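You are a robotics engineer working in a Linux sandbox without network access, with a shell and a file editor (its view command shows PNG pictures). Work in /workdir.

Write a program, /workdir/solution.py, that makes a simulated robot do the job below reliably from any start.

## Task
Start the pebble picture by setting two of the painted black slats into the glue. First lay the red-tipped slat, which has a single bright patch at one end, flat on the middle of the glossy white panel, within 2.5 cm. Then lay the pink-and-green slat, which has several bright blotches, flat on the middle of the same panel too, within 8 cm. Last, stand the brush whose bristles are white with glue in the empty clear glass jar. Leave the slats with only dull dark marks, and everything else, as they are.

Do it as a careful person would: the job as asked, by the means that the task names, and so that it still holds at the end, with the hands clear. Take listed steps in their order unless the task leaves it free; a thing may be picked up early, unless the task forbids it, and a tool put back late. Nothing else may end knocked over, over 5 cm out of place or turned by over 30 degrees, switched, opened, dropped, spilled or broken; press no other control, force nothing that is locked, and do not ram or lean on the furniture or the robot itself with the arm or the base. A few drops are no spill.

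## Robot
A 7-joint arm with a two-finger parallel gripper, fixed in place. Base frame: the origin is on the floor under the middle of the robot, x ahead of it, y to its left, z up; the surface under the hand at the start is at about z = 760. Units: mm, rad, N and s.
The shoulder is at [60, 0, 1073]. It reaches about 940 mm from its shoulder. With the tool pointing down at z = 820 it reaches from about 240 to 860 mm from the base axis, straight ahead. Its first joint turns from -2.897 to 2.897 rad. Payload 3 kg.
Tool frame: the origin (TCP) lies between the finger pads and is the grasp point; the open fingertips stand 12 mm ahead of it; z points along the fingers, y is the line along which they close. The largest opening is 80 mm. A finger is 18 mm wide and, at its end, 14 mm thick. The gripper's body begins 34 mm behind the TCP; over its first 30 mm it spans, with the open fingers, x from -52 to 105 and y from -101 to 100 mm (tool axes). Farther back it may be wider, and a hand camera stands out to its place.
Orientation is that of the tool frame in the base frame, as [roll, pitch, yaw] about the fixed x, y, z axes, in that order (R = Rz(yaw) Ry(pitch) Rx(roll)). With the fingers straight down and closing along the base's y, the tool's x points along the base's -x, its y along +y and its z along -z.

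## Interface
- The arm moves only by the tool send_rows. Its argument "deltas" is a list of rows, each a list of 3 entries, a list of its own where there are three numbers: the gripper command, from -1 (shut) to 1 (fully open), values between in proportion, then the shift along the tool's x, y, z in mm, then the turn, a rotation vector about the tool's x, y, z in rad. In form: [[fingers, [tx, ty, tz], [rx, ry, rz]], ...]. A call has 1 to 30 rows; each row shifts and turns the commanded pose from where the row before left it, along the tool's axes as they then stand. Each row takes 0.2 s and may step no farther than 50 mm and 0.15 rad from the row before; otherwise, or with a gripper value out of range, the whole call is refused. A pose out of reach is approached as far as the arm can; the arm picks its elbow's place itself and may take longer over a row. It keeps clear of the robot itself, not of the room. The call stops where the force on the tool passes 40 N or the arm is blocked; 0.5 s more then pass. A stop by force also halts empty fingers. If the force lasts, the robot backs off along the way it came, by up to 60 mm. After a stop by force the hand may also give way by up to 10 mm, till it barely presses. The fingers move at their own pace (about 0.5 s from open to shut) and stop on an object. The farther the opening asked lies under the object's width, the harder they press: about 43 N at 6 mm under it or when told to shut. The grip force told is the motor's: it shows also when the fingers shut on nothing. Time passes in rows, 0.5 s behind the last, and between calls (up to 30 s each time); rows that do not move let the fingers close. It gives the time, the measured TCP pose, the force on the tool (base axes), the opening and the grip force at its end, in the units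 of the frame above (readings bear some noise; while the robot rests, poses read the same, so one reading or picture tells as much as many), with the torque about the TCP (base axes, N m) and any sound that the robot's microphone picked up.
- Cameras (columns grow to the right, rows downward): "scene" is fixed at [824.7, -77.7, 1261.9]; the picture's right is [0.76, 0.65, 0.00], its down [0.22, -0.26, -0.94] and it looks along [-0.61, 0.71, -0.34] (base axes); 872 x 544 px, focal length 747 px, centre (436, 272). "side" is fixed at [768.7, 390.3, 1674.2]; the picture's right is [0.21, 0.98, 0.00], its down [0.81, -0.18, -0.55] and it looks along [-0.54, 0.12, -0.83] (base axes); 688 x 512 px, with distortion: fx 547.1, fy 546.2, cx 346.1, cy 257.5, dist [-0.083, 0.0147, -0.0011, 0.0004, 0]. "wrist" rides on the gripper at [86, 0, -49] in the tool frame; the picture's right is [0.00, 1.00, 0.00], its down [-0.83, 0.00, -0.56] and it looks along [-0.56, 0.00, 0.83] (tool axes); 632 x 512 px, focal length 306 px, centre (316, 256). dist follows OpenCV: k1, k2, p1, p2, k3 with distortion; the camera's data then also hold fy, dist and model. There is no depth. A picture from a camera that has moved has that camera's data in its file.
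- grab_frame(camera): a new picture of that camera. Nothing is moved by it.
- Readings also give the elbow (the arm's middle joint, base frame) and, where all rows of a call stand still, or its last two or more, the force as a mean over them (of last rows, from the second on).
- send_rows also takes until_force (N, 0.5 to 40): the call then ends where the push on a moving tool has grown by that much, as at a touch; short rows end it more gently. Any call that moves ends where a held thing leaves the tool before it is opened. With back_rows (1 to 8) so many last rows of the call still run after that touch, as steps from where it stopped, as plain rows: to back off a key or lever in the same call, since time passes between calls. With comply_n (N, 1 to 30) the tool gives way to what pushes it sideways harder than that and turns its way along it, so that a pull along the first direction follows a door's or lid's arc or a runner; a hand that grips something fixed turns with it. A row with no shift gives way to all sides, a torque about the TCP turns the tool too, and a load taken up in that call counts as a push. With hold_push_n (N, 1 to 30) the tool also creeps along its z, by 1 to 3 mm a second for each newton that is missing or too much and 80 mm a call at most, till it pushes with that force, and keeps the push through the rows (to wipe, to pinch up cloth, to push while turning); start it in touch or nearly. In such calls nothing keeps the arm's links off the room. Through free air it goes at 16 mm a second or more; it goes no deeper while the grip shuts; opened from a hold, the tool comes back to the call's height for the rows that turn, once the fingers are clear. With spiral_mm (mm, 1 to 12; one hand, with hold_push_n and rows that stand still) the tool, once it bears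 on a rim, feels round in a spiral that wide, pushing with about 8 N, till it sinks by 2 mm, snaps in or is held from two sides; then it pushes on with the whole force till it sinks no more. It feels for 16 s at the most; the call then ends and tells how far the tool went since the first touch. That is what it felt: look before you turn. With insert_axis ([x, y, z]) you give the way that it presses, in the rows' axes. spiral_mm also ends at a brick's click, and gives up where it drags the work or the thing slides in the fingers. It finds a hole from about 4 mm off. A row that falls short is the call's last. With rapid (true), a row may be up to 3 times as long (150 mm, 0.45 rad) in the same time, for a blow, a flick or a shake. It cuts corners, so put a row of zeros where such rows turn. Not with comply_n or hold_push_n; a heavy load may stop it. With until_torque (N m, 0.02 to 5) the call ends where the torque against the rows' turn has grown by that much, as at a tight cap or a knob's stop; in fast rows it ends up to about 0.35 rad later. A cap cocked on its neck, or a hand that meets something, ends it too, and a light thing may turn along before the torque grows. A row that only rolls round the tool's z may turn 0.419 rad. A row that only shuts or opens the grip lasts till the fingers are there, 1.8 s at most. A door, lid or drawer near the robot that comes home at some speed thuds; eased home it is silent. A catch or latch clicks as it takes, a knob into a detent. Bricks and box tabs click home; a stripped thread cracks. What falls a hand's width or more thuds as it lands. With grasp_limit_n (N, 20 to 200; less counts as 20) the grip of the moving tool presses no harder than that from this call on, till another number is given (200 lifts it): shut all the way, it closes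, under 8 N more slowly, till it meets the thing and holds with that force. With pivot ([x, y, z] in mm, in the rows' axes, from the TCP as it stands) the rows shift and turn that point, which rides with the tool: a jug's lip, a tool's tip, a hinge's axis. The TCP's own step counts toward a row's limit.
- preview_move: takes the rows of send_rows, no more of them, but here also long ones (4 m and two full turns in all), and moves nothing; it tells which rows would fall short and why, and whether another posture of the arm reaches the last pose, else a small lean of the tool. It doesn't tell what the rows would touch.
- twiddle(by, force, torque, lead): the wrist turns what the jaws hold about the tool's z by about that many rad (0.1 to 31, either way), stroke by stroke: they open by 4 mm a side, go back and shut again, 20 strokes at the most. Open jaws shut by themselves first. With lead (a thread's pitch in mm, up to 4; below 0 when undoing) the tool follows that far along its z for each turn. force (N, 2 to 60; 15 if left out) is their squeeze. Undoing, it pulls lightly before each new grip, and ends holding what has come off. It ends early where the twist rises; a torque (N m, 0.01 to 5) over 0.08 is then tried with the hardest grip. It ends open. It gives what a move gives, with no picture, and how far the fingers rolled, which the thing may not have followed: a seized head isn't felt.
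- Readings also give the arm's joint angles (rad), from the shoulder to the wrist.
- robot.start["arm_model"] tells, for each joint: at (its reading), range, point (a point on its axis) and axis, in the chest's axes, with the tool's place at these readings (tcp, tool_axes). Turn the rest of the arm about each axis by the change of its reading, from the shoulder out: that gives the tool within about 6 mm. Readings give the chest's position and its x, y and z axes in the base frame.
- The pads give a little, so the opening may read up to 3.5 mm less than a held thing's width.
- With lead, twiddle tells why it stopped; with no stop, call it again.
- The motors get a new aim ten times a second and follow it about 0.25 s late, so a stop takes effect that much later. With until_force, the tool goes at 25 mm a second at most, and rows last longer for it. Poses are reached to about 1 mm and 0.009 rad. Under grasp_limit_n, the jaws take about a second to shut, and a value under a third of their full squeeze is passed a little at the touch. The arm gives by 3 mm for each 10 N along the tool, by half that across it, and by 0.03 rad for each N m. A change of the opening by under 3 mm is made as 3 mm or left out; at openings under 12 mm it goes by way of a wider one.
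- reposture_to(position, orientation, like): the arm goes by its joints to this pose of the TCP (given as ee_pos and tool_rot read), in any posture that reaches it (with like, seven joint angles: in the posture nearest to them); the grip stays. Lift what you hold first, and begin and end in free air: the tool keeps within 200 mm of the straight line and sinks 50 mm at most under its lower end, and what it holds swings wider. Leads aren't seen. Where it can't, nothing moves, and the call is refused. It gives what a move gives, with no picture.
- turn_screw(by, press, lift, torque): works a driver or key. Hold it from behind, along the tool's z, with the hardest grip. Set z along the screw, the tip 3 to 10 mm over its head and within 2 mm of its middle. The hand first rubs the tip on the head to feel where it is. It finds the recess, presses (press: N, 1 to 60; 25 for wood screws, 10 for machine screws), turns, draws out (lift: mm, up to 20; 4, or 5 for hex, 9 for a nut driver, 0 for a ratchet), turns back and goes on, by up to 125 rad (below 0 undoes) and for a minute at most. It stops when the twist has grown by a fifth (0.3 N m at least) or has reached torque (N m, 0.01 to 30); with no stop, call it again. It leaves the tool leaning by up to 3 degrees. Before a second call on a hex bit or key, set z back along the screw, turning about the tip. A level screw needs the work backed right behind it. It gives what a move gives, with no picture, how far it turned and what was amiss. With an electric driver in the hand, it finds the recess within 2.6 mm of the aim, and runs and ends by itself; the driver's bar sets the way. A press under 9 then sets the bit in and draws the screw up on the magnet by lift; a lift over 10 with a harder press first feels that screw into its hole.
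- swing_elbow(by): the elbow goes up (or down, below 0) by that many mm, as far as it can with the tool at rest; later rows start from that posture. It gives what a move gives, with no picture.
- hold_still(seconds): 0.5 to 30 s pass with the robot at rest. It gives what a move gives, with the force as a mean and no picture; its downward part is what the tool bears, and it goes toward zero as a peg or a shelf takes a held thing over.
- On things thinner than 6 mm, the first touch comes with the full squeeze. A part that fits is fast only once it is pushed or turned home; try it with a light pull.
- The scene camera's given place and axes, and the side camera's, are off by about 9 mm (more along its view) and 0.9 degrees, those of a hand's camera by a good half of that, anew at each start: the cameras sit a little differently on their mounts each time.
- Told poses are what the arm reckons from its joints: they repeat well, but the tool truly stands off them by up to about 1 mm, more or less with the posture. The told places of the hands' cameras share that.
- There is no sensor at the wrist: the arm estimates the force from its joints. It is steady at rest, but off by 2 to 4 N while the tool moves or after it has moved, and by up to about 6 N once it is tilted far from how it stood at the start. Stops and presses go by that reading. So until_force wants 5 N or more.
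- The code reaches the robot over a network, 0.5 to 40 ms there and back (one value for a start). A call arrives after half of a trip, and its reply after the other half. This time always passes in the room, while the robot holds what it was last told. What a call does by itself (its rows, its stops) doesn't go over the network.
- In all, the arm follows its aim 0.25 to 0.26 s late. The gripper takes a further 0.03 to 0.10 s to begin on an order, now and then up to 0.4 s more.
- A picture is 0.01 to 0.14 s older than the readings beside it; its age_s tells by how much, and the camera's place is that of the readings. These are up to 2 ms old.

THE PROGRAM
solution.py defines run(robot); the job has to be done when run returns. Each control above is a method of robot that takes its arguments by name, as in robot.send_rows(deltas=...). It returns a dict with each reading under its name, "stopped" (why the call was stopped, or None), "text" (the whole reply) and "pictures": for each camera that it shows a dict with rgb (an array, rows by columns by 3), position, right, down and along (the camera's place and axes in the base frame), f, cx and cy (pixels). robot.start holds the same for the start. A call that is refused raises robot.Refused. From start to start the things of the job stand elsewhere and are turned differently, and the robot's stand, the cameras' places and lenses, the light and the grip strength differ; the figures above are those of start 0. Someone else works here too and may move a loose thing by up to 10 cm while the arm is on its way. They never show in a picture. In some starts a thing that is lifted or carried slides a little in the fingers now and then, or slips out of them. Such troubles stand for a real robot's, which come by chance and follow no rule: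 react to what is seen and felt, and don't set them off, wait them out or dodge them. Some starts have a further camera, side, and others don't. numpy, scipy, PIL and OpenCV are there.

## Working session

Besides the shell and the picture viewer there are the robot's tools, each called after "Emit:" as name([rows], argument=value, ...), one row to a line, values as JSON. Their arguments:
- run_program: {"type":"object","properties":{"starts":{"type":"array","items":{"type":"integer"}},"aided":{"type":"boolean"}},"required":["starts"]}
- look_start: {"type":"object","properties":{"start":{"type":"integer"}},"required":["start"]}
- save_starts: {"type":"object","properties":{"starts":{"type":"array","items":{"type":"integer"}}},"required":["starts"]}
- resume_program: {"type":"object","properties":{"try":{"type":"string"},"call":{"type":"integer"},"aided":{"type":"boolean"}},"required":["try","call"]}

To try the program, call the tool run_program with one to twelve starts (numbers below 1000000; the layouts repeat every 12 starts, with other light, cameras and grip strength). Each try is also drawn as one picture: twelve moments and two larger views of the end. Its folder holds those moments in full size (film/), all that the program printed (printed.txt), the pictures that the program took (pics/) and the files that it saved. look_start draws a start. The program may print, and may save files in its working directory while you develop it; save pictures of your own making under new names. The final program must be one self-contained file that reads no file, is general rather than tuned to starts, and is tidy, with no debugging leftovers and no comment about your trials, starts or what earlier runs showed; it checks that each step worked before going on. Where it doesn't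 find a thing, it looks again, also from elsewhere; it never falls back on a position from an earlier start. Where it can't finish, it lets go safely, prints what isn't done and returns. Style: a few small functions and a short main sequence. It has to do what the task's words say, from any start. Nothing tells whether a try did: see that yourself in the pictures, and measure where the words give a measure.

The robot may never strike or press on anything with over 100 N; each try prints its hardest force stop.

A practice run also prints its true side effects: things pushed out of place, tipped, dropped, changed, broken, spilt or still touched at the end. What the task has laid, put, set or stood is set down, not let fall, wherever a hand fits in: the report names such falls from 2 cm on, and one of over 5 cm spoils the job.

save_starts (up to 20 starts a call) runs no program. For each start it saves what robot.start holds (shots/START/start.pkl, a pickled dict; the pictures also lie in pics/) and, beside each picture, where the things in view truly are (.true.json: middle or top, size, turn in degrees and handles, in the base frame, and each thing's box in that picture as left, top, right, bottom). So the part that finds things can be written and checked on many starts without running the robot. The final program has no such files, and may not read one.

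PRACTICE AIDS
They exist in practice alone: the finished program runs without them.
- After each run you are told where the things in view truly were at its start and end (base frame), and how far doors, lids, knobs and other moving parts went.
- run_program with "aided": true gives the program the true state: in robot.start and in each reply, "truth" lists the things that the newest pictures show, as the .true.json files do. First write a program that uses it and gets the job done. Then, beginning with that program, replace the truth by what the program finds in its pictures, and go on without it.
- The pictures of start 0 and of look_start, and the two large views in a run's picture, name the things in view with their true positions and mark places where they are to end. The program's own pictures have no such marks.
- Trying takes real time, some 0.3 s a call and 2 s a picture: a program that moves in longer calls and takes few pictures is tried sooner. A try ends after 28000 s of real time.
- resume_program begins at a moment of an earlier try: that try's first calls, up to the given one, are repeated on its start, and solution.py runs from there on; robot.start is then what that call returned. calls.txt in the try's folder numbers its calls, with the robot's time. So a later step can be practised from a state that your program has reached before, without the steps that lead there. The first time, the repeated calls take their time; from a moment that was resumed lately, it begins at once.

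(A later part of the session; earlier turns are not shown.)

```bash
cd /workdir/dev; ls; wc -l sol.py; sed -n 1,330p sol.py
```

```text
cal.py
col.py
data.py
dist.py
ed.py
ev.py
ev2.py
exp1.py
exp2.py
exp3.py
fit.py
gap.py
h_aided.py
h_trace.py
handgeo.py
hook.py
hv.py
jar.py
miss.py
p_geom.py
p_job.py
p_plan.py
p_see.py
pan.py
plantest.py
sab.py
sol.py
tile.py
tr.sh
vw.py
warm.py
816 sol.py
"""Lay two painted slats in the glue, then stand the glue brush in the jar.

Frames are 4x4 matrices in the base frame, in mm. A thing's frame lies on its support, with x along
its length. The hand's frame lies at the TCP, with x to the camera's side and z to the wrist.
"""
import itertools

import cv2
import numpy as np
from scipy import ndimage, optimize
from scipy.spatial.transform import Rotation

RED, PINK, BRUSH = "red-tipped slat", "pink-and-green slat", "glue brush"
PANEL, JAR, BOARD = "glued panel", "glass jar", "brown board"
SIZE = {RED: (110, 22), PINK: (110, 22), BRUSH: (165, 17), PANEL: (190, 148), JAR: (76, 76), BOARD: (200, 170)}
TOLERANCE = {RED: 20, PINK: 75}
TABLE, PANEL_TOP, JAR_FLOOR, JAR_RIM = 760.0, 768.0, 767.0, 855.0
HOVER, HIGH = 890.0, 1000.0
TIP_GAP, BRUSH_LEAN = 2.0, np.radians(22)
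TABLE_COLOUR = np.array([160.0, 190.0, 197.0])

SHOULDER, MAX_STRETCH = np.array([60.0, 0.0, 1073.0]), 714.0
TOOL_AXES = np.diag([1.0, -1.0, -1.0])
LENS = np.array([86.0, 0.0, 49.0])
OPEN_PADS = np.array([(1.1, -44.7, -1.7), (1.1, 44.7, -1.7)])
FINGER = np.array([(x, y, z) for x in (-13, 13)
                   for y, z in ((-2, -14), (17, -14), (-2, 10), (32, 25), (32, 40), (2, 40))])
HAND_BALLS = np.array([(0, y, z, r) for y in range(-84, 85, 28) for z, r in ((52, 19), (85, 27))]
                      + [(-40, y, z, 15) for y in (-12, 12) for z in (65, 85)]
                      + [(94, 0, 75, 24), (55, 0, 95, 12), (0, 0, 145, 52), (0, 0, 210, 55)], float)


class Setback(Exception):
    """A step did not work and has to be begun again."""


class Slip(Setback):
    """The held thing has left the fingers."""


# ---------------------------------------------------------------- geometry

def combinations(*values):
    return np.array(list(itertools.product(*values)), float).T


def frame(x, y, z, heading=0.0, pitch=0.0):
    """Frames whose x axis points along the heading, raised by the pitch."""
    x, y, z, heading, pitch = np.broadcast_arrays(x, y, z, heading, pitch)
    ch, sh, cp, sp, o = np.cos(heading), np.sin(heading), np.cos(pitch), np.sin(pitch), 0.0 * x
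    rows = [[ch * cp, -sh, -ch * sp, x], [sh * cp, ch, -sh * sp, y], [sp, o, cp, z], [o, o, o, o + 1]]
    return np.moveaxis(np.array(rows, float), (0, 1), (-2, -1))


def at_height(pose, z):
    pose = pose.copy()
    pose[..., 2, 3] = z
    return pose


def raised(pose, by):
    return at_height(pose, pose[..., 2, 3] + by)


def heading_of(pose):
    return np.arctan2(-pose[..., 0, 1], pose[..., 1, 1])


def apart(a, b):
    return np.linalg.norm(a[..., :2, 3] - b[..., :2, 3], axis=-1)


def carried(pose, points):
    """Points given in the pose's frame, in the base frame."""
    return np.asarray(points) @ np.swapaxes(pose[..., :3, :3], -1, -2) + pose[..., None, :3, 3]


def outline(name):
    """Points along both long sides of a thing, in its own frame."""
    return combinations(np.linspace(-0.5, 0.5, 7) * SIZE[name][0], np.array([-0.5, 0.5]) * SIZE[name][1], [0]).T


def outside(points, pose, size):
    """Signed distance, seen from above, of points from a rectangle."""
    over = np.abs((points[..., :2] - pose[:2, 3]) @ pose[:2, :2]) - np.array(size) / 2
    return np.linalg.norm(np.maximum(over, 0), axis=-1) + np.minimum(over.max(-1), 0)


def to_polar(pose):
    """Bearing, radius, height, wrist turn (unwrapped over the last joint's range) and pitch."""
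    x, y, z = np.moveaxis(pose[..., :3, 3] - SHOULDER * [1, 1, 0], -1, 0)
    bearing = np.arctan2(y, x)
    turn = (heading_of(pose) - bearing - np.pi / 4) % (2 * np.pi) + np.pi / 4
    return np.stack([bearing, np.hypot(x, y), z, turn, np.arcsin(pose[..., 2, 0])], -1)


def from_polar(bearing, radius, z, turn, pitch):
    x, y = SHOULDER[0] + radius * np.cos(bearing), SHOULDER[1] + radius * np.sin(bearing)
    return frame(x, y, z, bearing + turn, pitch)


def wrist_of(hand):
    """Where the wrist joint stands when the arm reaches for the hand's pose."""
    axis = hand[..., :3, 2]
    back = hand[..., :3, 3] + 207 * axis
    inward = SHOULDER - back
    inward = inward - axis * np.sum(inward * axis, -1, keepdims=True)
    return back + 88 * inward / np.linalg.norm(inward, axis=-1, keepdims=True)


def stretch(hand):
    return np.linalg.norm(wrist_of(hand) - SHOULDER, axis=-1)


def drawn_in(polar, limit=MAX_STRETCH - 15):
    """Poses from polar coordinates, nearer to the shoulder where they would be out of reach."""
    bearing, radius, *rest = np.transpose(polar)
    for _ in range(5):
        radius = radius - np.maximum(stretch(from_polar(bearing, radius, *rest)) - limit, 0)
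    return from_polar(bearing, radius, *rest)


def route(start, end, step=35.0):
    """Poses from start to end, round the shoulder."""
    a, b = to_polar(start), to_polar(end)
    d = b - a
    length = np.linalg.norm([d[0] * max(a[1], b[1]), d[1], d[2]])
    count = int(max(length / step, np.hypot(d[0] + d[3], d[4]) / 0.11)) + 1
    return drawn_in(np.linspace(a, b, count + 1)[1:], max(MAX_STRETCH - 15, stretch(start), stretch(end)) + 1)


# ---------------------------------------------------------------- the arm

class Arm:
    def __init__(self, robot):
        self.robot, self.reading, self.opening = robot, robot.start, 80.0
        self.load = self.taken_at = None

    @property
    def pose(self):
        pose = np.eye(4)
        pose[:3, :3] = Rotation.from_euler("xyz", self.reading["tool_rot"]).as_matrix() @ TOOL_AXES
        pose[:3, 3] = self.reading["ee_pos"]
        return pose

    def fingers(self, opening):
        self.opening, self.load = opening, None
        self.reading = self.robot.send_rows(deltas=[[opening / 40 - 1, [0, 0, 0], [0, 0, 0]]] * 3)
        return self.reading["gripper_width"]

    def follow(self, poses, **options):
        """Send the hand through the poses; tell whether it was stopped on the way."""
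        rows, last = [], self.pose
        for pose in poses:
            step = np.linalg.inv(last) @ pose
            shift, turn = TOOL_AXES @ step[:3, 3], TOOL_AXES @ Rotation.from_matrix(step[:3, :3]).as_rotvec()
            parts = int(max(np.linalg.norm(shift) / 49, np.linalg.norm(turn) / 0.145)) + 1
            rows += [[self.opening / 40 - 1, list(shift / parts), list(turn / parts)]] * parts
            last = pose
        for first in range(0, len(rows), 30):
            self.reading = self.robot.send_rows(deltas=rows[first:first + 30], **options)
            if self.load and (self.reading["gripper_width"] < 4 or "left the tool" in str(self.reading["stopped"])):
                self.fingers(20)
                raise Slip("it slipped out of the fingers")
            if self.reading["stopped"]:
                return True
        return False

    def move(self, goal, within=6.0, gently=False):
        """Move through free air and end within so many mm of the goal."""
        for _ in range(3):
            way = route(self.pose, goal, 10 if gently else 35)
            if self.follow(way, **({"until_force": 10} if gently else {})):
                raise Setback("the hand was stopped on its way")
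            error = np.linalg.inv(self.pose) @ goal
            miss = np.linalg.norm(error[:3, 3]) + 60 * Rotation.from_matrix(error[:3, :3]).magnitude()
            if miss < within:
                return
        if miss > within + 6:
            raise Setback("a pose was out of reach")

    def rise(self, z):
        if self.pose[2, 3] < min(z, HOVER) - 4:
            self.move(at_height(self.pose, min(z, HOVER)), within=10)
        if self.pose[2, 3] < z - 10:
            self.move(drawn_in(to_polar(at_height(self.pose, z))), within=25)

    def swing(self, goal):
        """Take the open hand high over the table to a pose, in the arm's easiest posture."""
        self.rise(HIGH)
        if self.opening < 80:
            self.fingers(80)
        bearing, _, _, turn, _ = to_polar(goal)
        angles = Rotation.from_matrix(goal[:3, :3] @ TOOL_AXES).as_euler("xyz")
        for _ in range(2):
            try:
                self.reading = self.robot.reposture_to(position=list(goal[:3, 3]), orientation=list(angles),
                                                       like=[bearing, 0.3, 0, 1.7, 0, 1.2, np.pi - turn])
                break
            except self.robot.Refused:
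                self.follow(route(self.pose, goal))
        if self.reading["stopped"]:
            raise Setback("the hand was stopped on its way")

    def touch(self, goal, beyond):
        """Feel slowly down to the goal or so far beyond it; tell whether something was met."""
        return self.follow(route(self.pose, raised(goal, -beyond), 2.5), until_force=6)


# ---------------------------------------------------------------- pictures

def ramp(value, none, full):
    return np.clip((value - none) / (full - none), 0, 1).astype(np.float32)


def balanced(rgb):
    """The picture with its colours scaled so that the table top has a standard blue."""
    rgb = cv2.GaussianBlur(rgb.astype(np.float32), (0, 0), 0.7)
    pixels = cv2.blur(rgb, (5, 5))[:340:4, ::4].reshape(-1, 3) + 1
    pixels = pixels[pixels[:, 1] > 0.55 * np.percentile(pixels[:, 1], 90)]
    blueness = (pixels[:, 1] + pixels[:, 2]) / pixels[:, 0]
    table = np.median(pixels[blueness > 0.93 * np.percentile(blueness, 93)], 0) - 0.99
    return rgb * (TABLE_COLOUR / table).astype(np.float32)


def materials(rgb):
    """For each pixel, from 0 to 1, how much it looks like each material."""
    r, g, b = np.moveaxis(rgb + 1, -1, 0)
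    warmth = cv2.blur((r + g) / (2 * b) - 1, (3, 3))
    brown = ramp((g - b) / (r + 15), 0.06, 0.22) * ramp(r - g, 5, 25)
    return dict(board=brown * ramp(g / r, 0.75, 0.65),
                paint=ramp(g, 115, 60) * (1 - brown),
                bright=ramp(r - g, 68, 92) * ramp(g / r, 0.5, 0.4) * (1 - brown),
                wood=ramp(b / r, 0.86, 0.72) * ramp(g / r, 0.72, 0.8) * ramp(r, 80, 110),
                white=ramp(r, 168, 190) * ramp(b / r, 0.82, 0.9) * ramp(b / r, 1.17, 1.1),
                glue=ramp(warmth, 0.004, 0.024) * ramp(warmth, 0.07, 0.05) * ramp(g, 135, 160),
                table=ramp(b / r, 1.1, 1.15) * ramp(b / r, 1.45, 1.35) * ramp(g, 85, 110))


class View:
    """A picture of the hand camera, with the means to look at a level plane through it."""

    def __init__(self, picture, arm, correction):
        self.rgb, self.hand, self.told = balanced(picture["rgb"]), arm.pose, np.eye(4)
        self.told[:3] = np.transpose([picture[key] for key in ("right", "down", "along", "position")])
        self.f, self.centre = picture["f"], np.array([picture["cx"], picture["cy"]]) - 0.5
        self.camera = self.told @ correction
        self.open_sight = np.ones(self.rgb.shape[:2], np.float32)
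        for side in (-1, 1):
            corners = carried(self.hand, (FINGER + (0, arm.reading["gripper_width"] / 2, 0)) * (1, side, 1))
            cv2.fillConvexPoly(self.open_sight, cv2.convexHull(np.int32(self.pixels(corners))), 0)

    def pixels(self, points):
        local = (points - self.camera[:3, 3]) @ self.camera[:3, :3]
        return self.f * local[..., :2] / np.maximum(local[..., 2:], 1) + self.centre

    def ray(self, pixel):
        """The way that a pixel looks, in the camera's axes."""
        return np.r_[(pixel - self.centre) / self.f, 1]

    def flat(self, pose, half_length, half_width, step):
        """The plane of a pose as seen from straight above: its materials, its shading and what is in sight."""
        x, y = np.meshgrid(np.arange(-half_length, half_length + 0.01, step),
                           np.arange(-half_width, half_width + 0.01, step))
        pixels = np.float32(self.pixels(carried(pose, np.stack([x, y, 0 * x], -1))))
        blur = 0.4 * step * self.f / (self.camera[2, 3] - pose[2, 3])
        rgb = cv2.remap(cv2.GaussianBlur(self.rgb, (0, 0), blur), pixels, None, cv2.INTER_LINEAR)
        seen = cv2.remap(self.open_sight, pixels, None, cv2.INTER_LINEAR) > 0.99
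        grey = rgb.mean(-1) + 1
        layers = dict(materials(rgb), line=ramp(grey / ndimage.grey_closing(grey, int(12 / step) | 1), 0.93, 0.7),
                      relief=np.clip((grey / cv2.GaussianBlur(grey, (0, 0), 4 / step) - 1) / 0.035, -1, 1))
        return dict({name: layer * seen for name, layer in layers.items()}, seen=seen, grey=grey, x=x, y=y)


def find_pads(views):
    """The open finger pads, which stay dark in all pictures: their places and rays in the camera's axes."""
    dark = np.uint8(np.max([view.rgb.mean(-1) for view in views], 0) < 95)
    _, _, stats, middles = cv2.connectedComponentsWithStats(cv2.morphologyEx(dark, cv2.MORPH_OPEN, np.ones((7, 7))))
    middles = middles[np.abs(stats[:, cv2.CC_STAT_AREA] - 3900) < 1600]
    view, pads = views[-1], []
    for place in carried(view.hand, OPEN_PADS):
        pads += [((place - view.told[:3, 3]) @ view.told[:3, :3], view.ray(middle))
                 for middle in middles if np.linalg.norm(middle - view.pixels(place)) < 60]
    return pads


def calibrate(pads, sightings):
    """The correction of the camera's told mount that best fits the pads and repeated sightings of resting things."""
    stays, told, rays, heights = (np.array(column) for column in zip(*sightings)) if sightings else [None] * 4

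    def correction(values):
        matrix = frame(*values[:3])
        matrix[:3, :3] = Rotation.from_rotvec(values[3:] / 600).as_matrix()
        return matrix

    def misfits(values):
        mount = correction(values)
        errors = [values / 6] + [1.5 * np.cross(place - mount[:3, 3], mount[:3, :3] @ ray) for place, ray in pads]
        if sightings:
            cameras, together = told @ mount, stays[:, None] == stays
            ways = np.einsum("nij,nj->ni", cameras[:, :3, :3], rays)
            spots = cameras[:, :2, 3] + ways[:, :2] * ((heights - cameras[:, 2, 3]) / ways[:, 2])[:, None]
            errors.append(np.ravel(spots - together @ spots / together.sum(1, keepdims=True)) / 1.5)
        return np.concatenate(errors)

    return correction(optimize.least_squares(misfits, np.zeros(6), loss="soft_l1").x)


# ---------------------------------------------------------------- finding things

def zone(distance, low, high):
    """Weights that sum to one where a distance lies between two bounds."""
    weights = ramp(distance, low - 1, low + 1) * ramp(distance, high + 1, high - 1)
    return weights / weights.sum()


def box(x, y, left, right, half_width):
    return np.maximum(np.maximum(left - x, x - right), np.abs(y) - half_width)


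def slat_pattern(x, y):
    edge = box(x, y, -55, 55, 11)
    ends = np.where((np.abs(y) < 10) & (np.abs(x) > 45), edge, 99)
    return {"paint": 0.75 * (zone(edge, -99, -1) - zone(edge, 1, 6)) + 0.25 * (zone(ends, -9, -1) - zone(ends, 1, 7))}


def brush_pattern(x, y):
    handle, head = box(x, y, -82, 33, 7.5 + 2.5 * ramp(x, 0, 15)), box(x, y, 34, 81, 11)
    return {"wood": 0.8 * (zone(handle, -99, -1) - zone(handle, 1.5, 9)) - 0.5 * zone(head, -99, 0),
            "white": 0.1 * zone(head, -99, -2),
```

```bash
cd /workdir/dev; sed -n 330,900p sol.py
```

```text
            "white": 0.1 * zone(head, -99, -2),
            "relief": 0.1 * (zone(head, -4, -1) - zone(np.where(x > 38, head, 99), 1.5, 4))}


def panel_pattern(x, y):
    edge = box(x, y, -94, 94, 73.5)
    return {"glue": zone(edge, -15, 0) - zone(edge, 0, 15)}


def board_pattern(x, y):
    edge = box(x, y, -100, 100, 85)
    return {"board": zone(edge, -15, 0) - zone(edge, 0, 15)}


def jar_pattern(x, y):
    radius = np.hypot(x, y)
    return {"line": zone(radius, 34.5, 37.5) - 0.5 * zone(radius, 40, 45) - 0.3 * zone(radius, -9, 31)}


def is_slat(view, pose, one_patch):
    """Bright paint, either gathered at one end or spread along the slat."""
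    face = view.flat(pose, 52, 8, 1.0)
    at_one_end = abs(np.sum(face["bright"] * face["x"])) > 22 * face["bright"].sum()
    return view.flat(pose, 61, 14, 2.0)["seen"].mean() > 0.98 and face["bright"].mean() > 0.05 and at_one_end == one_patch


def is_glue_brush(view, pose):
    """White bristles, and enough in sight beyond the handle to know that they are not at that end."""
    bristles, beyond = view.flat(pose @ frame(69, 0, 0), 10, 5, 1.0), view.flat(pose @ frame(-108, 0, 0), 24, 8, 2.0)
    return (view.flat(pose, 88, 11, 2.0)["seen"].mean() > 0.98 and beyond["seen"].mean() > 0.5
            and bristles["wood"].mean() < 0.1 and bristles["white"].mean() > 0.3)


def is_glued_panel(view, pose):
    """Streaky, and lighter than the table round it."""
    face, around = view.flat(pose, 84, 64, 2.0), view.flat(pose, 170, 150, 4.0)
    if view.flat(pose, 101, 77, 4.0)["seen"].mean() < 0.9 or not (around["table"] > 0.8).any():
        return False
    light, table = np.percentile(face["grey"], 75), np.percentile(around["grey"][around["table"] > 0.8], 75)
    return light > 185 and light / table + 0.3 * np.abs(face["relief"]).mean() > 1.07


def is_board(view, pose):
    return view.flat(pose, 106, 91, 4.0)["seen"].mean() > 0.85


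def is_glass_jar(view, pose):
    """A thin dark rim wherever no brush or finger hides it, with the table showing through the middle."""
    top = view.flat(pose, 46, 46, 1.0)
    radius, sector = np.hypot(top["x"], top["y"]), np.int32(np.arctan2(top["y"], top["x"]) * 18 / np.pi + 18)
    rim, hidden = (ndimage.maximum(layer * (np.abs(radius - 36) < 3), sector, range(36)) > 0.35
                   for layer in (top["line"], top["wood"] + ~top["seen"]))
    through = (top["table"] + top["white"] + top["wood"] + top["board"])[radius < 30].mean()
    steep = apart(pose, view.camera) < 0.8 * (view.camera[2, 3] - JAR_RIM)
    return steep and rim.mean() > 0.6 and (rim | hidden).mean() > 0.85 and through > 0.4


# Each thing's pattern, its test, the height where it shows, the search's step and turns, and the least score.
LOOKS = {RED: (slat_pattern, lambda view, pose: is_slat(view, pose, True), PANEL_TOP + 4, 3.0, range(0, 180, 9), 0.76),
         PINK: (slat_pattern, lambda view, pose: is_slat(view, pose, False), PANEL_TOP + 4, 3.0, range(0, 180, 9), 0.76),
         BRUSH: (brush_pattern, is_glue_brush, TABLE + 6, 3.0, range(0, 360, 8), 0.6),
         PANEL: (panel_pattern, is_glued_panel, PANEL_TOP, 5.0, range(0, 180, 8), 0.55),
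         BOARD: (board_pattern, is_board, PANEL_TOP - 2, 5.0, range(0, 180, 8), 0.65),
         JAR: (jar_pattern, is_glass_jar, JAR_RIM - 1, 2.0, [0], 0.28)}


def matches(view, name, centre, reach, step, turns, least):
    """Poses within reach of a centre where a thing's pattern fits, the best first."""
    pattern, _, height = LOOKS[name][:3]
    half, reach = step * np.ceil((np.hypot(*SIZE[name]) / 2 + 16) / step), step * np.ceil(reach / step)
    layers = view.flat(frame(*centre, height), reach + half, reach + half, step)
    x, y = np.meshgrid(*[np.arange(-half, half + 0.01, step, dtype=np.float32)] * 2)
    scores = []
    for turn in turns:
        weights = pattern(x * np.cos(turn) + y * np.sin(turn), y * np.cos(turn) - x * np.sin(turn))
        scores.append(sum(cv2.matchTemplate(layers[key], weights[key], cv2.TM_CCORR) for key in weights))
    score, best = np.max(scores, 0), np.argmax(scores, 0)
    peaks = np.argwhere((score > least) & (score == ndimage.maximum_filter(score, int(30 / step) | 1)))
    return [frame(*(centre + (i * step - reach, j * step - reach)), height, turns[best[j, i]])
            for j, i in sorted(peaks, key=lambda peak: -score[tuple(peak)])]


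def detect(view, name, centre, reach):
    """The pose of a thing within reach of a centre, at the height where it shows, or None."""
    _, test, _, step, turns, least = LOOKS[name]
    for rough in matches(view, name, centre, reach, step, np.radians(turns), 0.75 * least)[:8]:
        near = heading_of(rough) + np.radians(range(-6, 7) if len(turns) > 1 else turns)
        for pose in matches(view, name, rough[:2, 3], 2 * step, step / 3, near, least)[:1]:
            if test(view, pose):
                return pose
    return None


def lookout(bearing, radius, z, turn):
    """The hand's pose that holds the camera over a spot, looking down."""
    return drawn_in(to_polar(from_polar(bearing, np.clip(radius, 430, 720), z, turn, 0.45) @ frame(*-LENS)), 680)


class Eye:
    """Keeps where the things were last seen, and learns how the hand camera truly sits."""

    def __init__(self, arm):
        self.arm, self.correction = arm, np.eye(4)
        self.things, self.stays, self.sightings, self.failed_grasps = {}, {}, [], []
        self.views = [View(arm.reading["pictures"]["wrist"], arm, self.correction)]
        self.first_bearing = to_polar(arm.pose)[0]
        self.pads = []

    def look(self, anywhere=()):
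        """Take a picture and tell which things it shows; they are sought near their last places, or anywhere."""
        view = View(self.arm.robot.grab_frame(camera="wrist")["pictures"]["wrist"], self.arm, self.correction)
        self.views.append(view)
        if len(self.pads) != 2 and self.arm.opening == 80:
            self.pads = find_pads(self.views[:4])
            self.correction = calibrate(self.pads, self.sightings)
            view.camera = view.told @ self.correction
        seen = set()
        for name in {BOARD, *anywhere, *self.things} - {self.arm.load}:
            known = name in self.things and name not in anywhere
            centre, reach = (self.things[name], 140) if known else (view.camera, 440)
            pose = detect(view, name, centre[:2, 3], reach)
            if pose is not None:
                self.note(name, pose, view)
                seen.add(name)
        self.correction = calibrate(self.pads, self.sightings)
        return seen

    def note(self, name, pose, view):
        if name not in self.stays or name not in self.things or apart(pose, self.things[name]) > 15:
            self.stays[name] = len(self.sightings)
        self.sightings.append((self.stays[name], view.told, view.ray(view.pixels(pose[:3, 3])), pose[2, 3]))
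        self.things[name] = at_height(pose, TABLE if name in (BRUSH, JAR) else PANEL_TOP)

    def survey(self, names):
        """Look along the table, outward from what is known, until the named things have shown."""
        missing = set(names)
        for radius, z, turn in ((620, 1200, 1.5 * np.pi), (700, 1150, 0.5 * np.pi), (480, 1170, 0.5 * np.pi)):
            bearings = list(self.first_bearing + np.arange(-5, 6) * 0.25 + (radius - 620) / 700)
            while bearings:
                known = [to_polar(pose)[0] for pose in self.things.values()] or [self.first_bearing]
                bearing = min(bearings, key=lambda b: abs(b - np.mean(known)))
                bearings.remove(bearing)
                self.arm.swing(lookout(bearing, radius, z, turn))
                missing -= self.look(anywhere=missing)
                if not missing:
                    return
        raise Setback("cannot find the " + " and the ".join(sorted(missing)))

    def look_at(self, name):
        """Look down on a thing's last place, each time from another side, and yield what shows."""
        bearing, radius = to_polar(self.things[name])[:2]
        side = np.sign(to_polar(self.arm.pose)[3] - np.pi) or 1
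        for back, z, sign in ((0, 1130, side), (110, 1170, side), (-70, 1100, -side)):
            self.arm.swing(lookout(bearing, radius - back, z, np.pi + sign * np.pi / 2))
            yield self.look()

    def find(self, *names):
        """Get a fresh sight of each of the named things."""
        missing = set(names)
        for name in names:
            for seen in self.look_at(name) if name in missing & set(self.things) else ():
                missing -= seen
                if name in seen:
                    break
        if missing:
            self.survey(missing)

    def is_bare_table(self, poses):
        """For poses of the brush, whether one of the pictures shows only table on and round the place."""
        centre, bare = poses[:, :2, 3].mean(0), False
        ground = carried(poses, combinations(range(-100, 101, 10), range(-30, 31, 10), [0]).T)
        columns, rows = np.moveaxis((ground[..., :2] - centre + 600) / 5, -1, 0)
        for view in self.views[-12:]:
            table = view.flat(frame(*centre, TABLE), 600, 600, 5.0)["table"]
            bare = bare | (ndimage.map_coordinates(table, [rows, columns], order=1) > 0.5)
        return bare.all(-1)


# ---------------------------------------------------------------- planning

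def jar_gap(hands, jar):
    """Least distance of the hand and the forearm from the jar."""
    wrist = wrist_of(hands)[..., None, :]
    forearm = wrist + (SHOULDER + [0, 0, 150] - wrist) * [[0], [0.1], [0.2], [0.3]]
    balls = np.concatenate([carried(hands, HAND_BALLS[:, :3]), forearm], -2)
    beside = np.linalg.norm(balls[..., :2] - jar[:2, 3], axis=-1) - SIZE[JAR][0] / 2
    gap = np.hypot(np.maximum(beside, 0), np.maximum(balls[..., 2] - JAR_RIM, 0))
    return (gap - np.r_[HAND_BALLS[:, 3], [65] * 4]).min(-1)


def pose_cost(hands, eye):
    """How awkward poses of the hand are; infinite when out of reach or against the jar."""
    reach = np.maximum(stretch(hands), stretch(at_height(hands, np.maximum(hands[..., 2, 3], HOVER))))
    twist = np.abs(np.degrees(to_polar(hands)[..., 3]) - 225)
    gap = jar_gap(hands, eye.things[JAR])
    cost = (np.maximum(reach - 680, 0) ** 2 / 250 + np.maximum(420 - reach, 0) / 30
            + np.maximum(twist - 135, 0) / 8 + np.maximum(35 - gap, 0) / 4)
    return np.where((reach < MAX_STRETCH) & (reach > 330) & (twist < 158) & (gap > 10), cost, np.inf)


def clearance(points, eye, ignore):
    """Least distance, over the last but one axis, of points from the known things."""
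    return np.min([outside(points, pose, SIZE[name]).min(-1)
                   for name, pose in eye.things.items() if name not in ignore], 0)


def supports(eye, name):
    """The panel or the board, if the thing's middle lies on it."""
    return [other for other in (PANEL, BOARD)
            if other in eye.things and outside(eye.things[name][:3, 3], eye.things[other], SIZE[other]) < -4]


def grasps(eye, name, offsets, pitches, skews):
    """Ways to take a flat thing: the hand's pose in the thing's frame and in the base frame,
    the opening and a cost. In a skew grasp the closing jaws turn the thing into line."""
    thing, (length, width) = eye.things[name], SIZE[name]
    offset, side, pitch, skew = combinations(offsets, (0, np.pi), np.radians(pitches), np.radians(skews))
    height = 12 * np.cos(pitch) + 9 * np.abs(np.sin(pitch)) + TIP_GAP
    holds, hands = frame(offset, 0, height, side, pitch), thing @ frame(offset, 0, height, side + skew, pitch)
    snug = width / np.cos(skew) + 18 * np.abs(np.tan(skew))
    tips = [combinations((-10, 0, 10), (-w / 2 - 14, -w / 2, w / 2, w / 2 + 14), [-8]).T for w in snug]
    room = clearance(carried(hands, tips), eye, (name, *supports(eye, name)))
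    hidden = length / 2 - offset * np.cos(side) + 12 > 102 + 135 * pitch
    cost = (pose_cost(hands, eye) + np.maximum(14 - room, 0) ** 2 / 12 + 12 * np.abs(skew) + 6 * hidden
            + 4 * np.maximum(-pitch, 0) + 9 * np.maximum(pitch - 0.53, 0))
    for failed in eye.failed_grasps:
        cost += 10 * (apart(hands, failed) < 12)
    return holds, hands, np.minimum(snug + np.clip(room, 3, 16), 80), cost


def best_transfer(eye, holds, hands, openings, costs, goals, goal_costs):
    """The cheapest pair of a grasp and a goal, or None."""
    best = dict(cost=np.inf)
    for i in np.argsort(costs):
        if costs[i] + goal_costs.min() >= best["cost"]:
            break
        ends = goals @ holds[i]
        turning = np.abs(to_polar(ends)[:, 3] - to_polar(hands[i])[3])
        totals = costs[i] + goal_costs + pose_cost(ends, eye) + 0.4 * turning
        j = np.argmin(totals)
        if totals[j] < best["cost"]:
            best = dict(cost=totals[j], hold=holds[i], hand=hands[i], opening=openings[i], goal=goals[j])
    return best if "hand" in best else None


def flat_transfer(eye, name, goals, goal_costs):
    """The best way to take a thing near its middle and lay it flat at one of the goals."""
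    holds, hands, openings, costs = grasps(eye, name, range(-40, 41 if name != BRUSH else 21, 10),
                                           (-15, 0, 10, 20, 30, 36), (0, -20, 20, -40, 40, -55, 55))
    costs += (holds[:, 0, 3] / 30) ** 2 + 3 * np.abs(holds[:, 2, 0])
    return best_transfer(eye, holds, hands, openings, costs, goals, goal_costs)


def slat_plan(eye, name):
    """The first slat goes to the panel's middle, the second beside it with room for a finger."""
    panel = eye.things[PANEL]
    if name == RED:
        back, turn = combinations((0, 6, 12), np.radians(range(0, 360, 10)))
        bearing, radius = to_polar(panel)[:2]
        goals = from_polar(bearing, radius - back, PANEL_TOP, heading_of(panel) + turn - bearing, 0)
        costs = back / 2 + np.abs(np.sin(2 * turn)) + 0.3 * np.abs(np.cos(turn))
    else:
        along, across, turn = combinations(range(-30, 31, 10), (-46, 46), (0, np.pi))
        goals = eye.things[RED] @ frame(along, across, 0, turn)
        costs = np.where(apart(goals, panel) < TOLERANCE[PINK] - 5, apart(goals, panel) / 10, np.inf)
    edges = carried(goals, outline(name))
    overhang = np.maximum(outside(edges, panel, SIZE[PANEL]).max(-1) + 5, 0)
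    crowding = np.maximum(22 - clearance(edges, eye, (name, PANEL, BOARD)), 0)
    return flat_transfer(eye, name, goals, costs + overhang / 2 + crowding + apart(goals, eye.things[name]) / 30)


def push_plan(eye, name):
    """Where shut, leaning fingertips begin and end a lengthwise push that brings a slat's end into the open."""
    way, side, length = combinations((-1, 1), (-np.pi / 2, np.pi / 2), range(30, 151, 10))
    slat, tips = at_height(eye.things[name], TABLE), frame(0, 0, 0, side, 0.45) @ frame(9, 0, 12)
    starts, ends = slat @ frame(-80 * way, 0, 0) @ tips, slat @ frame((length - 69) * way, 0, 0) @ tips
    grip = carried(slat @ frame((length + 40) * way, 0, 0), combinations((-12, 12), (-28, 0, 28), [0]).T)
    costs = (pose_cost(starts, eye) + pose_cost(ends, eye) + length / 30
             + np.maximum(10 - clearance(grip, eye, (name,)), 0) + np.maximum(to_polar(ends)[:, 1] - 760, 0) / 10)
    if np.isinf(costs.min()):
        raise Setback("it cannot be reached")
    return starts[np.argmin(costs)], ends[np.argmin(costs)]


def jar_plan(eye):
    """Take the brush by the end of its handle and lean it in the jar, its bristles on the floor."""
    holds, hands, openings, costs = grasps(eye, BRUSH, (-62, -54, -46), (15, 22, 30), (0,))
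    costs += np.where(holds[:, 0, 0] > 0, np.abs(holds[:, 0, 3] + 58) / 8 + 6 * (0.5 - holds[:, 2, 0]), np.inf)
    tips = frame(*eye.things[JAR][:2, 3], JAR_FLOOR, np.radians(range(0, 360, 10))) @ frame(16, 0, 0)
    goals = tips @ frame(0, 0, 0, 0, BRUSH_LEAN - np.pi / 2) @ frame(-SIZE[BRUSH][0] / 2, 0, -4.5)
    return best_transfer(eye, holds, hands, openings, costs, goals, np.zeros(len(goals)))


def parking_plan(eye):
    """Lay the brush on bare table, where its handle is easy to take."""
    brush = eye.things[BRUSH]
    goals = from_polar(*combinations(to_polar(brush)[0] + np.arange(-0.6, 0.61, 0.06), range(520, 761, 30),
                                     [TABLE], (-0.9, -0.6, -0.3, 0), [0]))
    costs = apart(goals, brush) / 60 + pose_cost(goals @ frame(-54, 0, 16, 0, 0.5), eye)
    free = eye.is_bare_table(goals) & (clearance(carried(goals, outline(BRUSH)), eye, (BRUSH,)) > 30)
    return flat_transfer(eye, BRUSH, goals[free], costs[free]) if free.any() else None


# ---------------------------------------------------------------- the job

def hover_over(arm, eye, name, make_plan):
    """Bring the hand over a thing and look again; return the plan, fitted to where it is now."""
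    for _ in range(3):
        plan, before = make_plan(), eye.things[name]
        if plan is None:
            raise Setback("it cannot be reached")
        arm.swing(drawn_in(to_polar(at_height(plan["hand"], HIGH))))
        seen = eye.look()
        arm.move(at_height(plan["hand"], HOVER))
        if name not in seen | eye.look():
            raise Setback("it is no longer where it was")
        now = eye.things[name]
        if name != BRUSH and now[:2, 0] @ before[:2, 0] < 0:
            now = now @ frame(0, 0, 0, np.pi)
        if apart(before, now) < 8 and now[:2, 0] @ before[:2, 0] > 0.995:
            return dict(plan, hand=now @ np.linalg.inv(before) @ plan["hand"])
    raise Setback("it does not lie still")


def pick(arm, eye, name, make_plan):
    """Feel down to the thing's support, keeping out of the glue, and grip it. Returns the plan."""
    plan = hover_over(arm, eye, name, make_plan)
    hand, in_glue = plan["hand"], PANEL in supports(eye, name)
    hand = at_height(hand, PANEL_TOP + plan["hold"][2, 3]) if in_glue else hand
    eye.failed_grasps.append(hand)
    eye.stays.pop(name, None)
    arm.opening = plan["opening"]
    arm.move(raised(hand, 20), within=1.5, gently=True)
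    if arm.touch(hand, 0 if in_glue else 14):
        arm.follow([raised(arm.pose, 1.0 if name == BRUSH else 2.2)])
    if abs(arm.fingers(0) - SIZE[name][1]) > 6:
        raise Setback("the fingers missed it")
    eye.failed_grasps.pop()
    arm.load, arm.taken_at = name, arm.pose
    return plan


def set_down(arm, end):
    """Lower the held thing until it bears on its support, let go and lift the hand off."""
    arm.move(raised(end, 14), within=2.5)
    if not arm.touch(end, 14):
        raise Setback("nothing was felt under it")
    arm.fingers(arm.reading["gripper_width"] + 10)
    arm.rise(HOVER)


def transfer(arm, eye, name, make_plan):
    """Pick a thing up, carry it as low as the jar allows and lay it flat at the plan's goal."""
    plan = pick(arm, eye, name, make_plan)
    end, jar = plan["goal"] @ plan["hold"], eye.things[JAR]
    for z in np.linspace(PANEL_TOP + 30 + plan["hold"][2, 3], HOVER + 10, 4):
        way = route(at_height(arm.pose, z), at_height(end, z))
        if jar_gap(way, jar).min() > 25 and apart(way, jar).min() > 150:
            break
    arm.rise(z)
    arm.move(at_height(end, z))
    set_down(arm, end)
    eye.things[name] = plan["goal"]


def push_clear(arm, eye, name):
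    """Slide a slat out of a gap in which the fingers cannot get beside it."""
    start, end = push_plan(eye, name)
    eye.failed_grasps.clear()
    eye.stays.pop(name, None)
    arm.swing(drawn_in(to_polar(at_height(start, HIGH))))
    arm.fingers(0)
    arm.move(at_height(start, HOVER))
    arm.move(raised(start, 20), within=1.5, gently=True)
    arm.touch(start, 5)
    arm.follow([raised(arm.pose, 2.2)])
    arm.follow(np.linspace(0, 1, 13)[1:, None, None] * (end - start) * [[1], [1], [0], [0]] + arm.pose, until_force=12)
    arm.rise(HOVER)
    eye.find(name)


def lay_slat(arm, eye, name):
    misses = [outside(hand[:3, 3], eye.things[name], SIZE[name]) < 5 for hand in eye.failed_grasps]
    if sum(misses) >= 2 and not supports(eye, name):
        push_clear(arm, eye, name)
    transfer(arm, eye, name, lambda: slat_plan(eye, name))


def lower_into_jar(arm, eye, plan):
    """Look at the jar once more, tip the held brush into it and let go when the bristles bear."""
    planned, heading = eye.things[JAR], heading_of(plan["goal"])
    arm.rise(HOVER + 30)
    sides = frame(*planned[:2, 3], HIGH + 10, heading) @ frame(-22, np.array([-70, 70]), 0, 0, np.radians(15))
    for side in sorted(sides, key=lambda side: apart(side, arm.pose)):
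        arm.move(drawn_in(to_polar(side)), within=15)
        if JAR in eye.look():
            break
    else:
        raise Setback("the jar is no longer where it was")
    end = frame(*(eye.things[JAR] - planned)[:3, 3]) @ plan["goal"] @ plan["hold"]
    arm.move(raised(frame(-12 * np.cos(heading), -12 * np.sin(heading), 0) @ end, JAR_RIM + 22 - JAR_FLOOR), within=3)
    arm.move(raised(end, 15), gently=True)
    if not arm.touch(end, 14):
        raise Setback("nothing was felt under it")
    arm.fingers(45)
    del eye.things[BRUSH]
    arm.move(arm.pose @ frame(0, 0, 60))


def stand_brush(arm, eye):
    eye.find(JAR, BRUSH)
    direct = jar_plan(eye)
    if (direct is None or direct["cost"] > 12) and parking_plan(eye):
        transfer(arm, eye, BRUSH, lambda: parking_plan(eye))
        eye.find(BRUSH)
    lower_into_jar(arm, eye, pick(arm, eye, BRUSH, lambda: jar_plan(eye)))


def brush_stands(eye):
    """Whether the handle shows inside the jar's rim."""
    eye.find(JAR)
    top = eye.views[-1].flat(at_height(eye.things[JAR], JAR_RIM), 30, 30, 1.0)
    return top["wood"][np.hypot(top["x"], top["y"]) < 30].sum() > 100


def slat_lies(eye, name):
    """Whether a slat lies near enough to the panel's middle, wholly on it and on nothing else."""
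    eye.find(PANEL, name)
    slat, panel = eye.things[name], eye.things[PANEL]
    edges = carried(slat, outline(name))
    return (apart(slat, panel) < TOLERANCE[name] and outside(edges, panel, SIZE[PANEL]).max() < 8
            and clearance(edges, eye, (name, PANEL, BOARD)) > -3)


def is_done(eye, name):
    return brush_stands(eye) if name == BRUSH else slat_lies(eye, name)


def recover(arm):
    """Put back what is held, or failing that set it down where it is, and take the hand up."""
    for back in (True, False):
        try:
            if arm.load and back:
                arm.rise(arm.pose[2, 3] + 110)
                arm.move(at_height(arm.taken_at, arm.pose[2, 3]), within=40)
                set_down(arm, arm.taken_at)
            elif arm.load:
                arm.touch(at_height(arm.pose, TABLE), 0)
            if arm.opening < 20:
                arm.fingers(arm.reading["gripper_width"] + 12)
            return arm.rise(HIGH)
        except Setback:
            pass


def complete(arm, eye, name):
    """Work at one step until it is seen to be done; tell whether it is."""
    trusted = True
    for _ in range(12):
        try:
            if is_done(eye, name) and (trusted or name == BRUSH):
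                return True
            if name == BRUSH:
                stand_brush(arm, eye)
            else:
                lay_slat(arm, eye, name)
            trusted = True
        except Setback as setback:
            print(f"Setback with the {name}: {setback}.")
            if isinstance(setback, Slip):
                eye.things[name], trusted = frame(*arm.pose[:2, 3], PANEL_TOP), False
            recover(arm)
    return False


def run(robot):
    arm = Arm(robot)
    eye = Eye(arm)
    try:
        eye.survey((RED, PINK, BRUSH, PANEL, JAR))
        for name in (RED, PINK, BRUSH) * 2:
            if not complete(arm, eye, name):
                raise Setback(f"the {name} is not in its place")
        print("Both slats lie in the glue and the brush stands in the jar.")
    except (Setback, robot.Refused) as setback:
        print(f"The job is not done: {setback}.")
        recover(arm)
```

```bash
cd /workdir/dev; cat hook.py; echo ------; cat sab.py; echo -----; cat ed.py; echo ----; cat vw.py; echo ----; cat data.py; echo
```

```text
import pickle as _pickle, builtins as _b, time as _time
_NAMES={'red-tipped slat':RED,'pink-and-green slat':PINK,'glued panel':PANEL,'glue brush':BRUSH,'rinsing jar':JAR}
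_run=run;_F=open('trace.txt','w');_T={};_S={}
def _log(*a): _b.print(*a,file=_F,flush=True)
def print(*a): _log('##',*a);_b.print(*a)
def _truth(g,spy):
    for t in g.get('truth',[]):
        n=_NAMES.get(t['name'])
        if n is None or (n==PANEL and 'top' not in t): continue
        c=t.get('centre',t.get('top'))
        if n in _T and np.abs(np.subtract(_T[n].get('centre',_T[n].get('top')),c)).max()>2: _log('   TRUTH',n[:5],c,t['yaw'],t.get('tilt'))
        _T[n]=t
class _Spy:
    def __init__(s,r): s.r=r;s.start=r.start;s.n=0;s.Refused=r.Refused;_truth(r.start,s)
    def __getattr__(s,k):
        def call(**a):
            try: g=getattr(s.r,k)(**a)
            except s.r.Refused as e: _log('REFUSED',k,str(e)[:150]);raise
            s.n+=1;_truth(g,s);_S['g']=g
            if 'ee_pos' in g: _log(s.n,k[:4],len(a.get('deltas',[])),g['clock'],np.round(g['ee_pos'],1).tolist(),'w',g['gripper_width'],'F',np.round(g['force']).astype(int).tolist(),'q',np.round(g['joint angles'],1).tolist(),(g['stopped'] or '')[:60],g.get('sound',''),'SHORT' if 'out of reach' in g['text'] else '')
            return g
        return call
_look=Eye.look
def _look2(s,anywhere=()):
    seen=_look(s,anywhere);g=_S['g'];o=''
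    for n in sorted(seen):
        o+=' '+n[:7].replace(' ','')
        if n in _T:
            t=_T[n];c=t.get('centre',t.get('top'));y=np.radians(t['yaw'])+(0 if n==BRUSH else np.pi/2);d=(s.things[n][:2,3]-c[:2])@frame(0,0,0,y)[:2,:2]
            o+='(%.0f,%.0f)'%tuple(d)
        else: o+='[%.0f,%.0f]'%tuple(s.things[n][:2,3])
    _log(s.arm.robot.n,'look',len(s.views)-2,o,'pads',len(s.pads),np.round(s.correction[:3,3],1).tolist())
    _pickle.dump(dict(pictures=g['pictures'],reading={k:v for k,v in s.arm.reading.items() if k in('ee_pos','tool_rot','gripper_width')},known=dict(_T),things=dict(s.things),seen=seen,load=s.arm.load,correction=s.views[-1].camera,),open('views.pkl','ab'))
    return seen
Eye.look=_look2
_pick=pick
def pick(arm,eye,name,make_plan):
    def mp():
        p=make_plan()
        if p: _log('PLAN',name[:7],'cost %.1f'%p['cost'],'hand',(to_polar(p['hand'])*[57.3,1,1,57.3,57.3]).round().tolist(),'off',p['hold'][0,3],'skew %.0f'%np.degrees(np.arcsin(np.sin(heading_of(p['hand'])-heading_of(eye.things[name])))),'open %.0f'%p['opening'],'end',(to_polar(p['goal']@p['hold'])*[57.3,1,1,57.3,57.3]).round().tolist())
        return p
    return _pick(arm,eye,name,mp)
def run(robot):
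    t=_time.process_time()
    try: _run(_Spy(robot))
    except Exception:
        import traceback;print(traceback.format_exc()[-700:])
    _log('cpu',round(_time.process_time()-t,1))
------


_rng=None;_dropped=set();_transfer=transfer
def transfer(arm,eye,name,make_plan):
    global _rng
    if name==BRUSH or name in _dropped: return _transfer(arm,eye,name,make_plan)
    _rng=_rng or np.random.default_rng(int(arm.robot.start['pictures']['wrist']['rgb'].sum())%9999)
    plan=pick(arm,eye,name,make_plan);_dropped.add(name);end=plan['goal']@plan['hold'];z=PANEL_TOP+30+plan['hold'][2,3]
    arm.rise(z);u=_rng.uniform(4,20)
    way=route(arm.pose,at_height(end,z),1.5)
    d=outside((way@np.linalg.inv(plan['hold']))[:,:3,3],eye.things[PANEL],SIZE[PANEL])
    arm.move(way[np.argmin(np.abs(d-u))],within=2);arm.fingers(45);_log('SABOTAGE',name,u)
    raise Slip('dropped by the test')
def stand_brush(arm,eye): raise arm.robot.Refused('test ends')
-----
def sub(*pairs):
    s=open('/workdir/dev/sol.py').read()
    for a,b in zip(pairs[::2],pairs[1::2]):
        assert s.count(a)==1,(s.count(a),a)
        s=s.replace(a,b)
    open('/workdir/dev/sol.py','w').write(s)
    open('/workdir/solution.py','w').write(s+open('/workdir/dev/hook.py').read())
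    compile(s,'sol','exec')
----
import sys;sys.path[:0]=['.','dev']
from data import *;from tile import tile
ims=[];lab=[]
for a in sys.argv[3:]:
    r,idx=a.split(':');name,L=next(load('runs/'+r))
    for i in eval('np.r_['+idx.replace('-',':')+']'): ims.append(L[i]['pictures']['wrist']['rgb']);lab.append(f'{name[9:]}.{i} '+' '.join(n[:7] for n in L[i].get('seen',[])))
tile(ims,'/tmp/a.png',int(sys.argv[1]),float(sys.argv[2]),lab)
----
import pickle,glob,json,numpy as np
def load(pat):
    for f in sorted(glob.glob(pat+'/views.pkl')):
        L=[]
        with open(f,'rb') as h:
            while True:
                try: g=pickle.load(h)
                except EOFError: break
                L+=g if isinstance(g,list) else [g]
        yield f.split('/')[1],L
class FakeArm:
    def __init__(s,g,S): s.reading=g['reading'];s.S=S
    @property
    def pose(s): return s.S.Arm.pose.fget(s)
def view_of(g,S):
    v=S.View(g['pictures']['wrist'],FakeArm(g,S),np.eye(4));v.camera=g['correction'];return v
```

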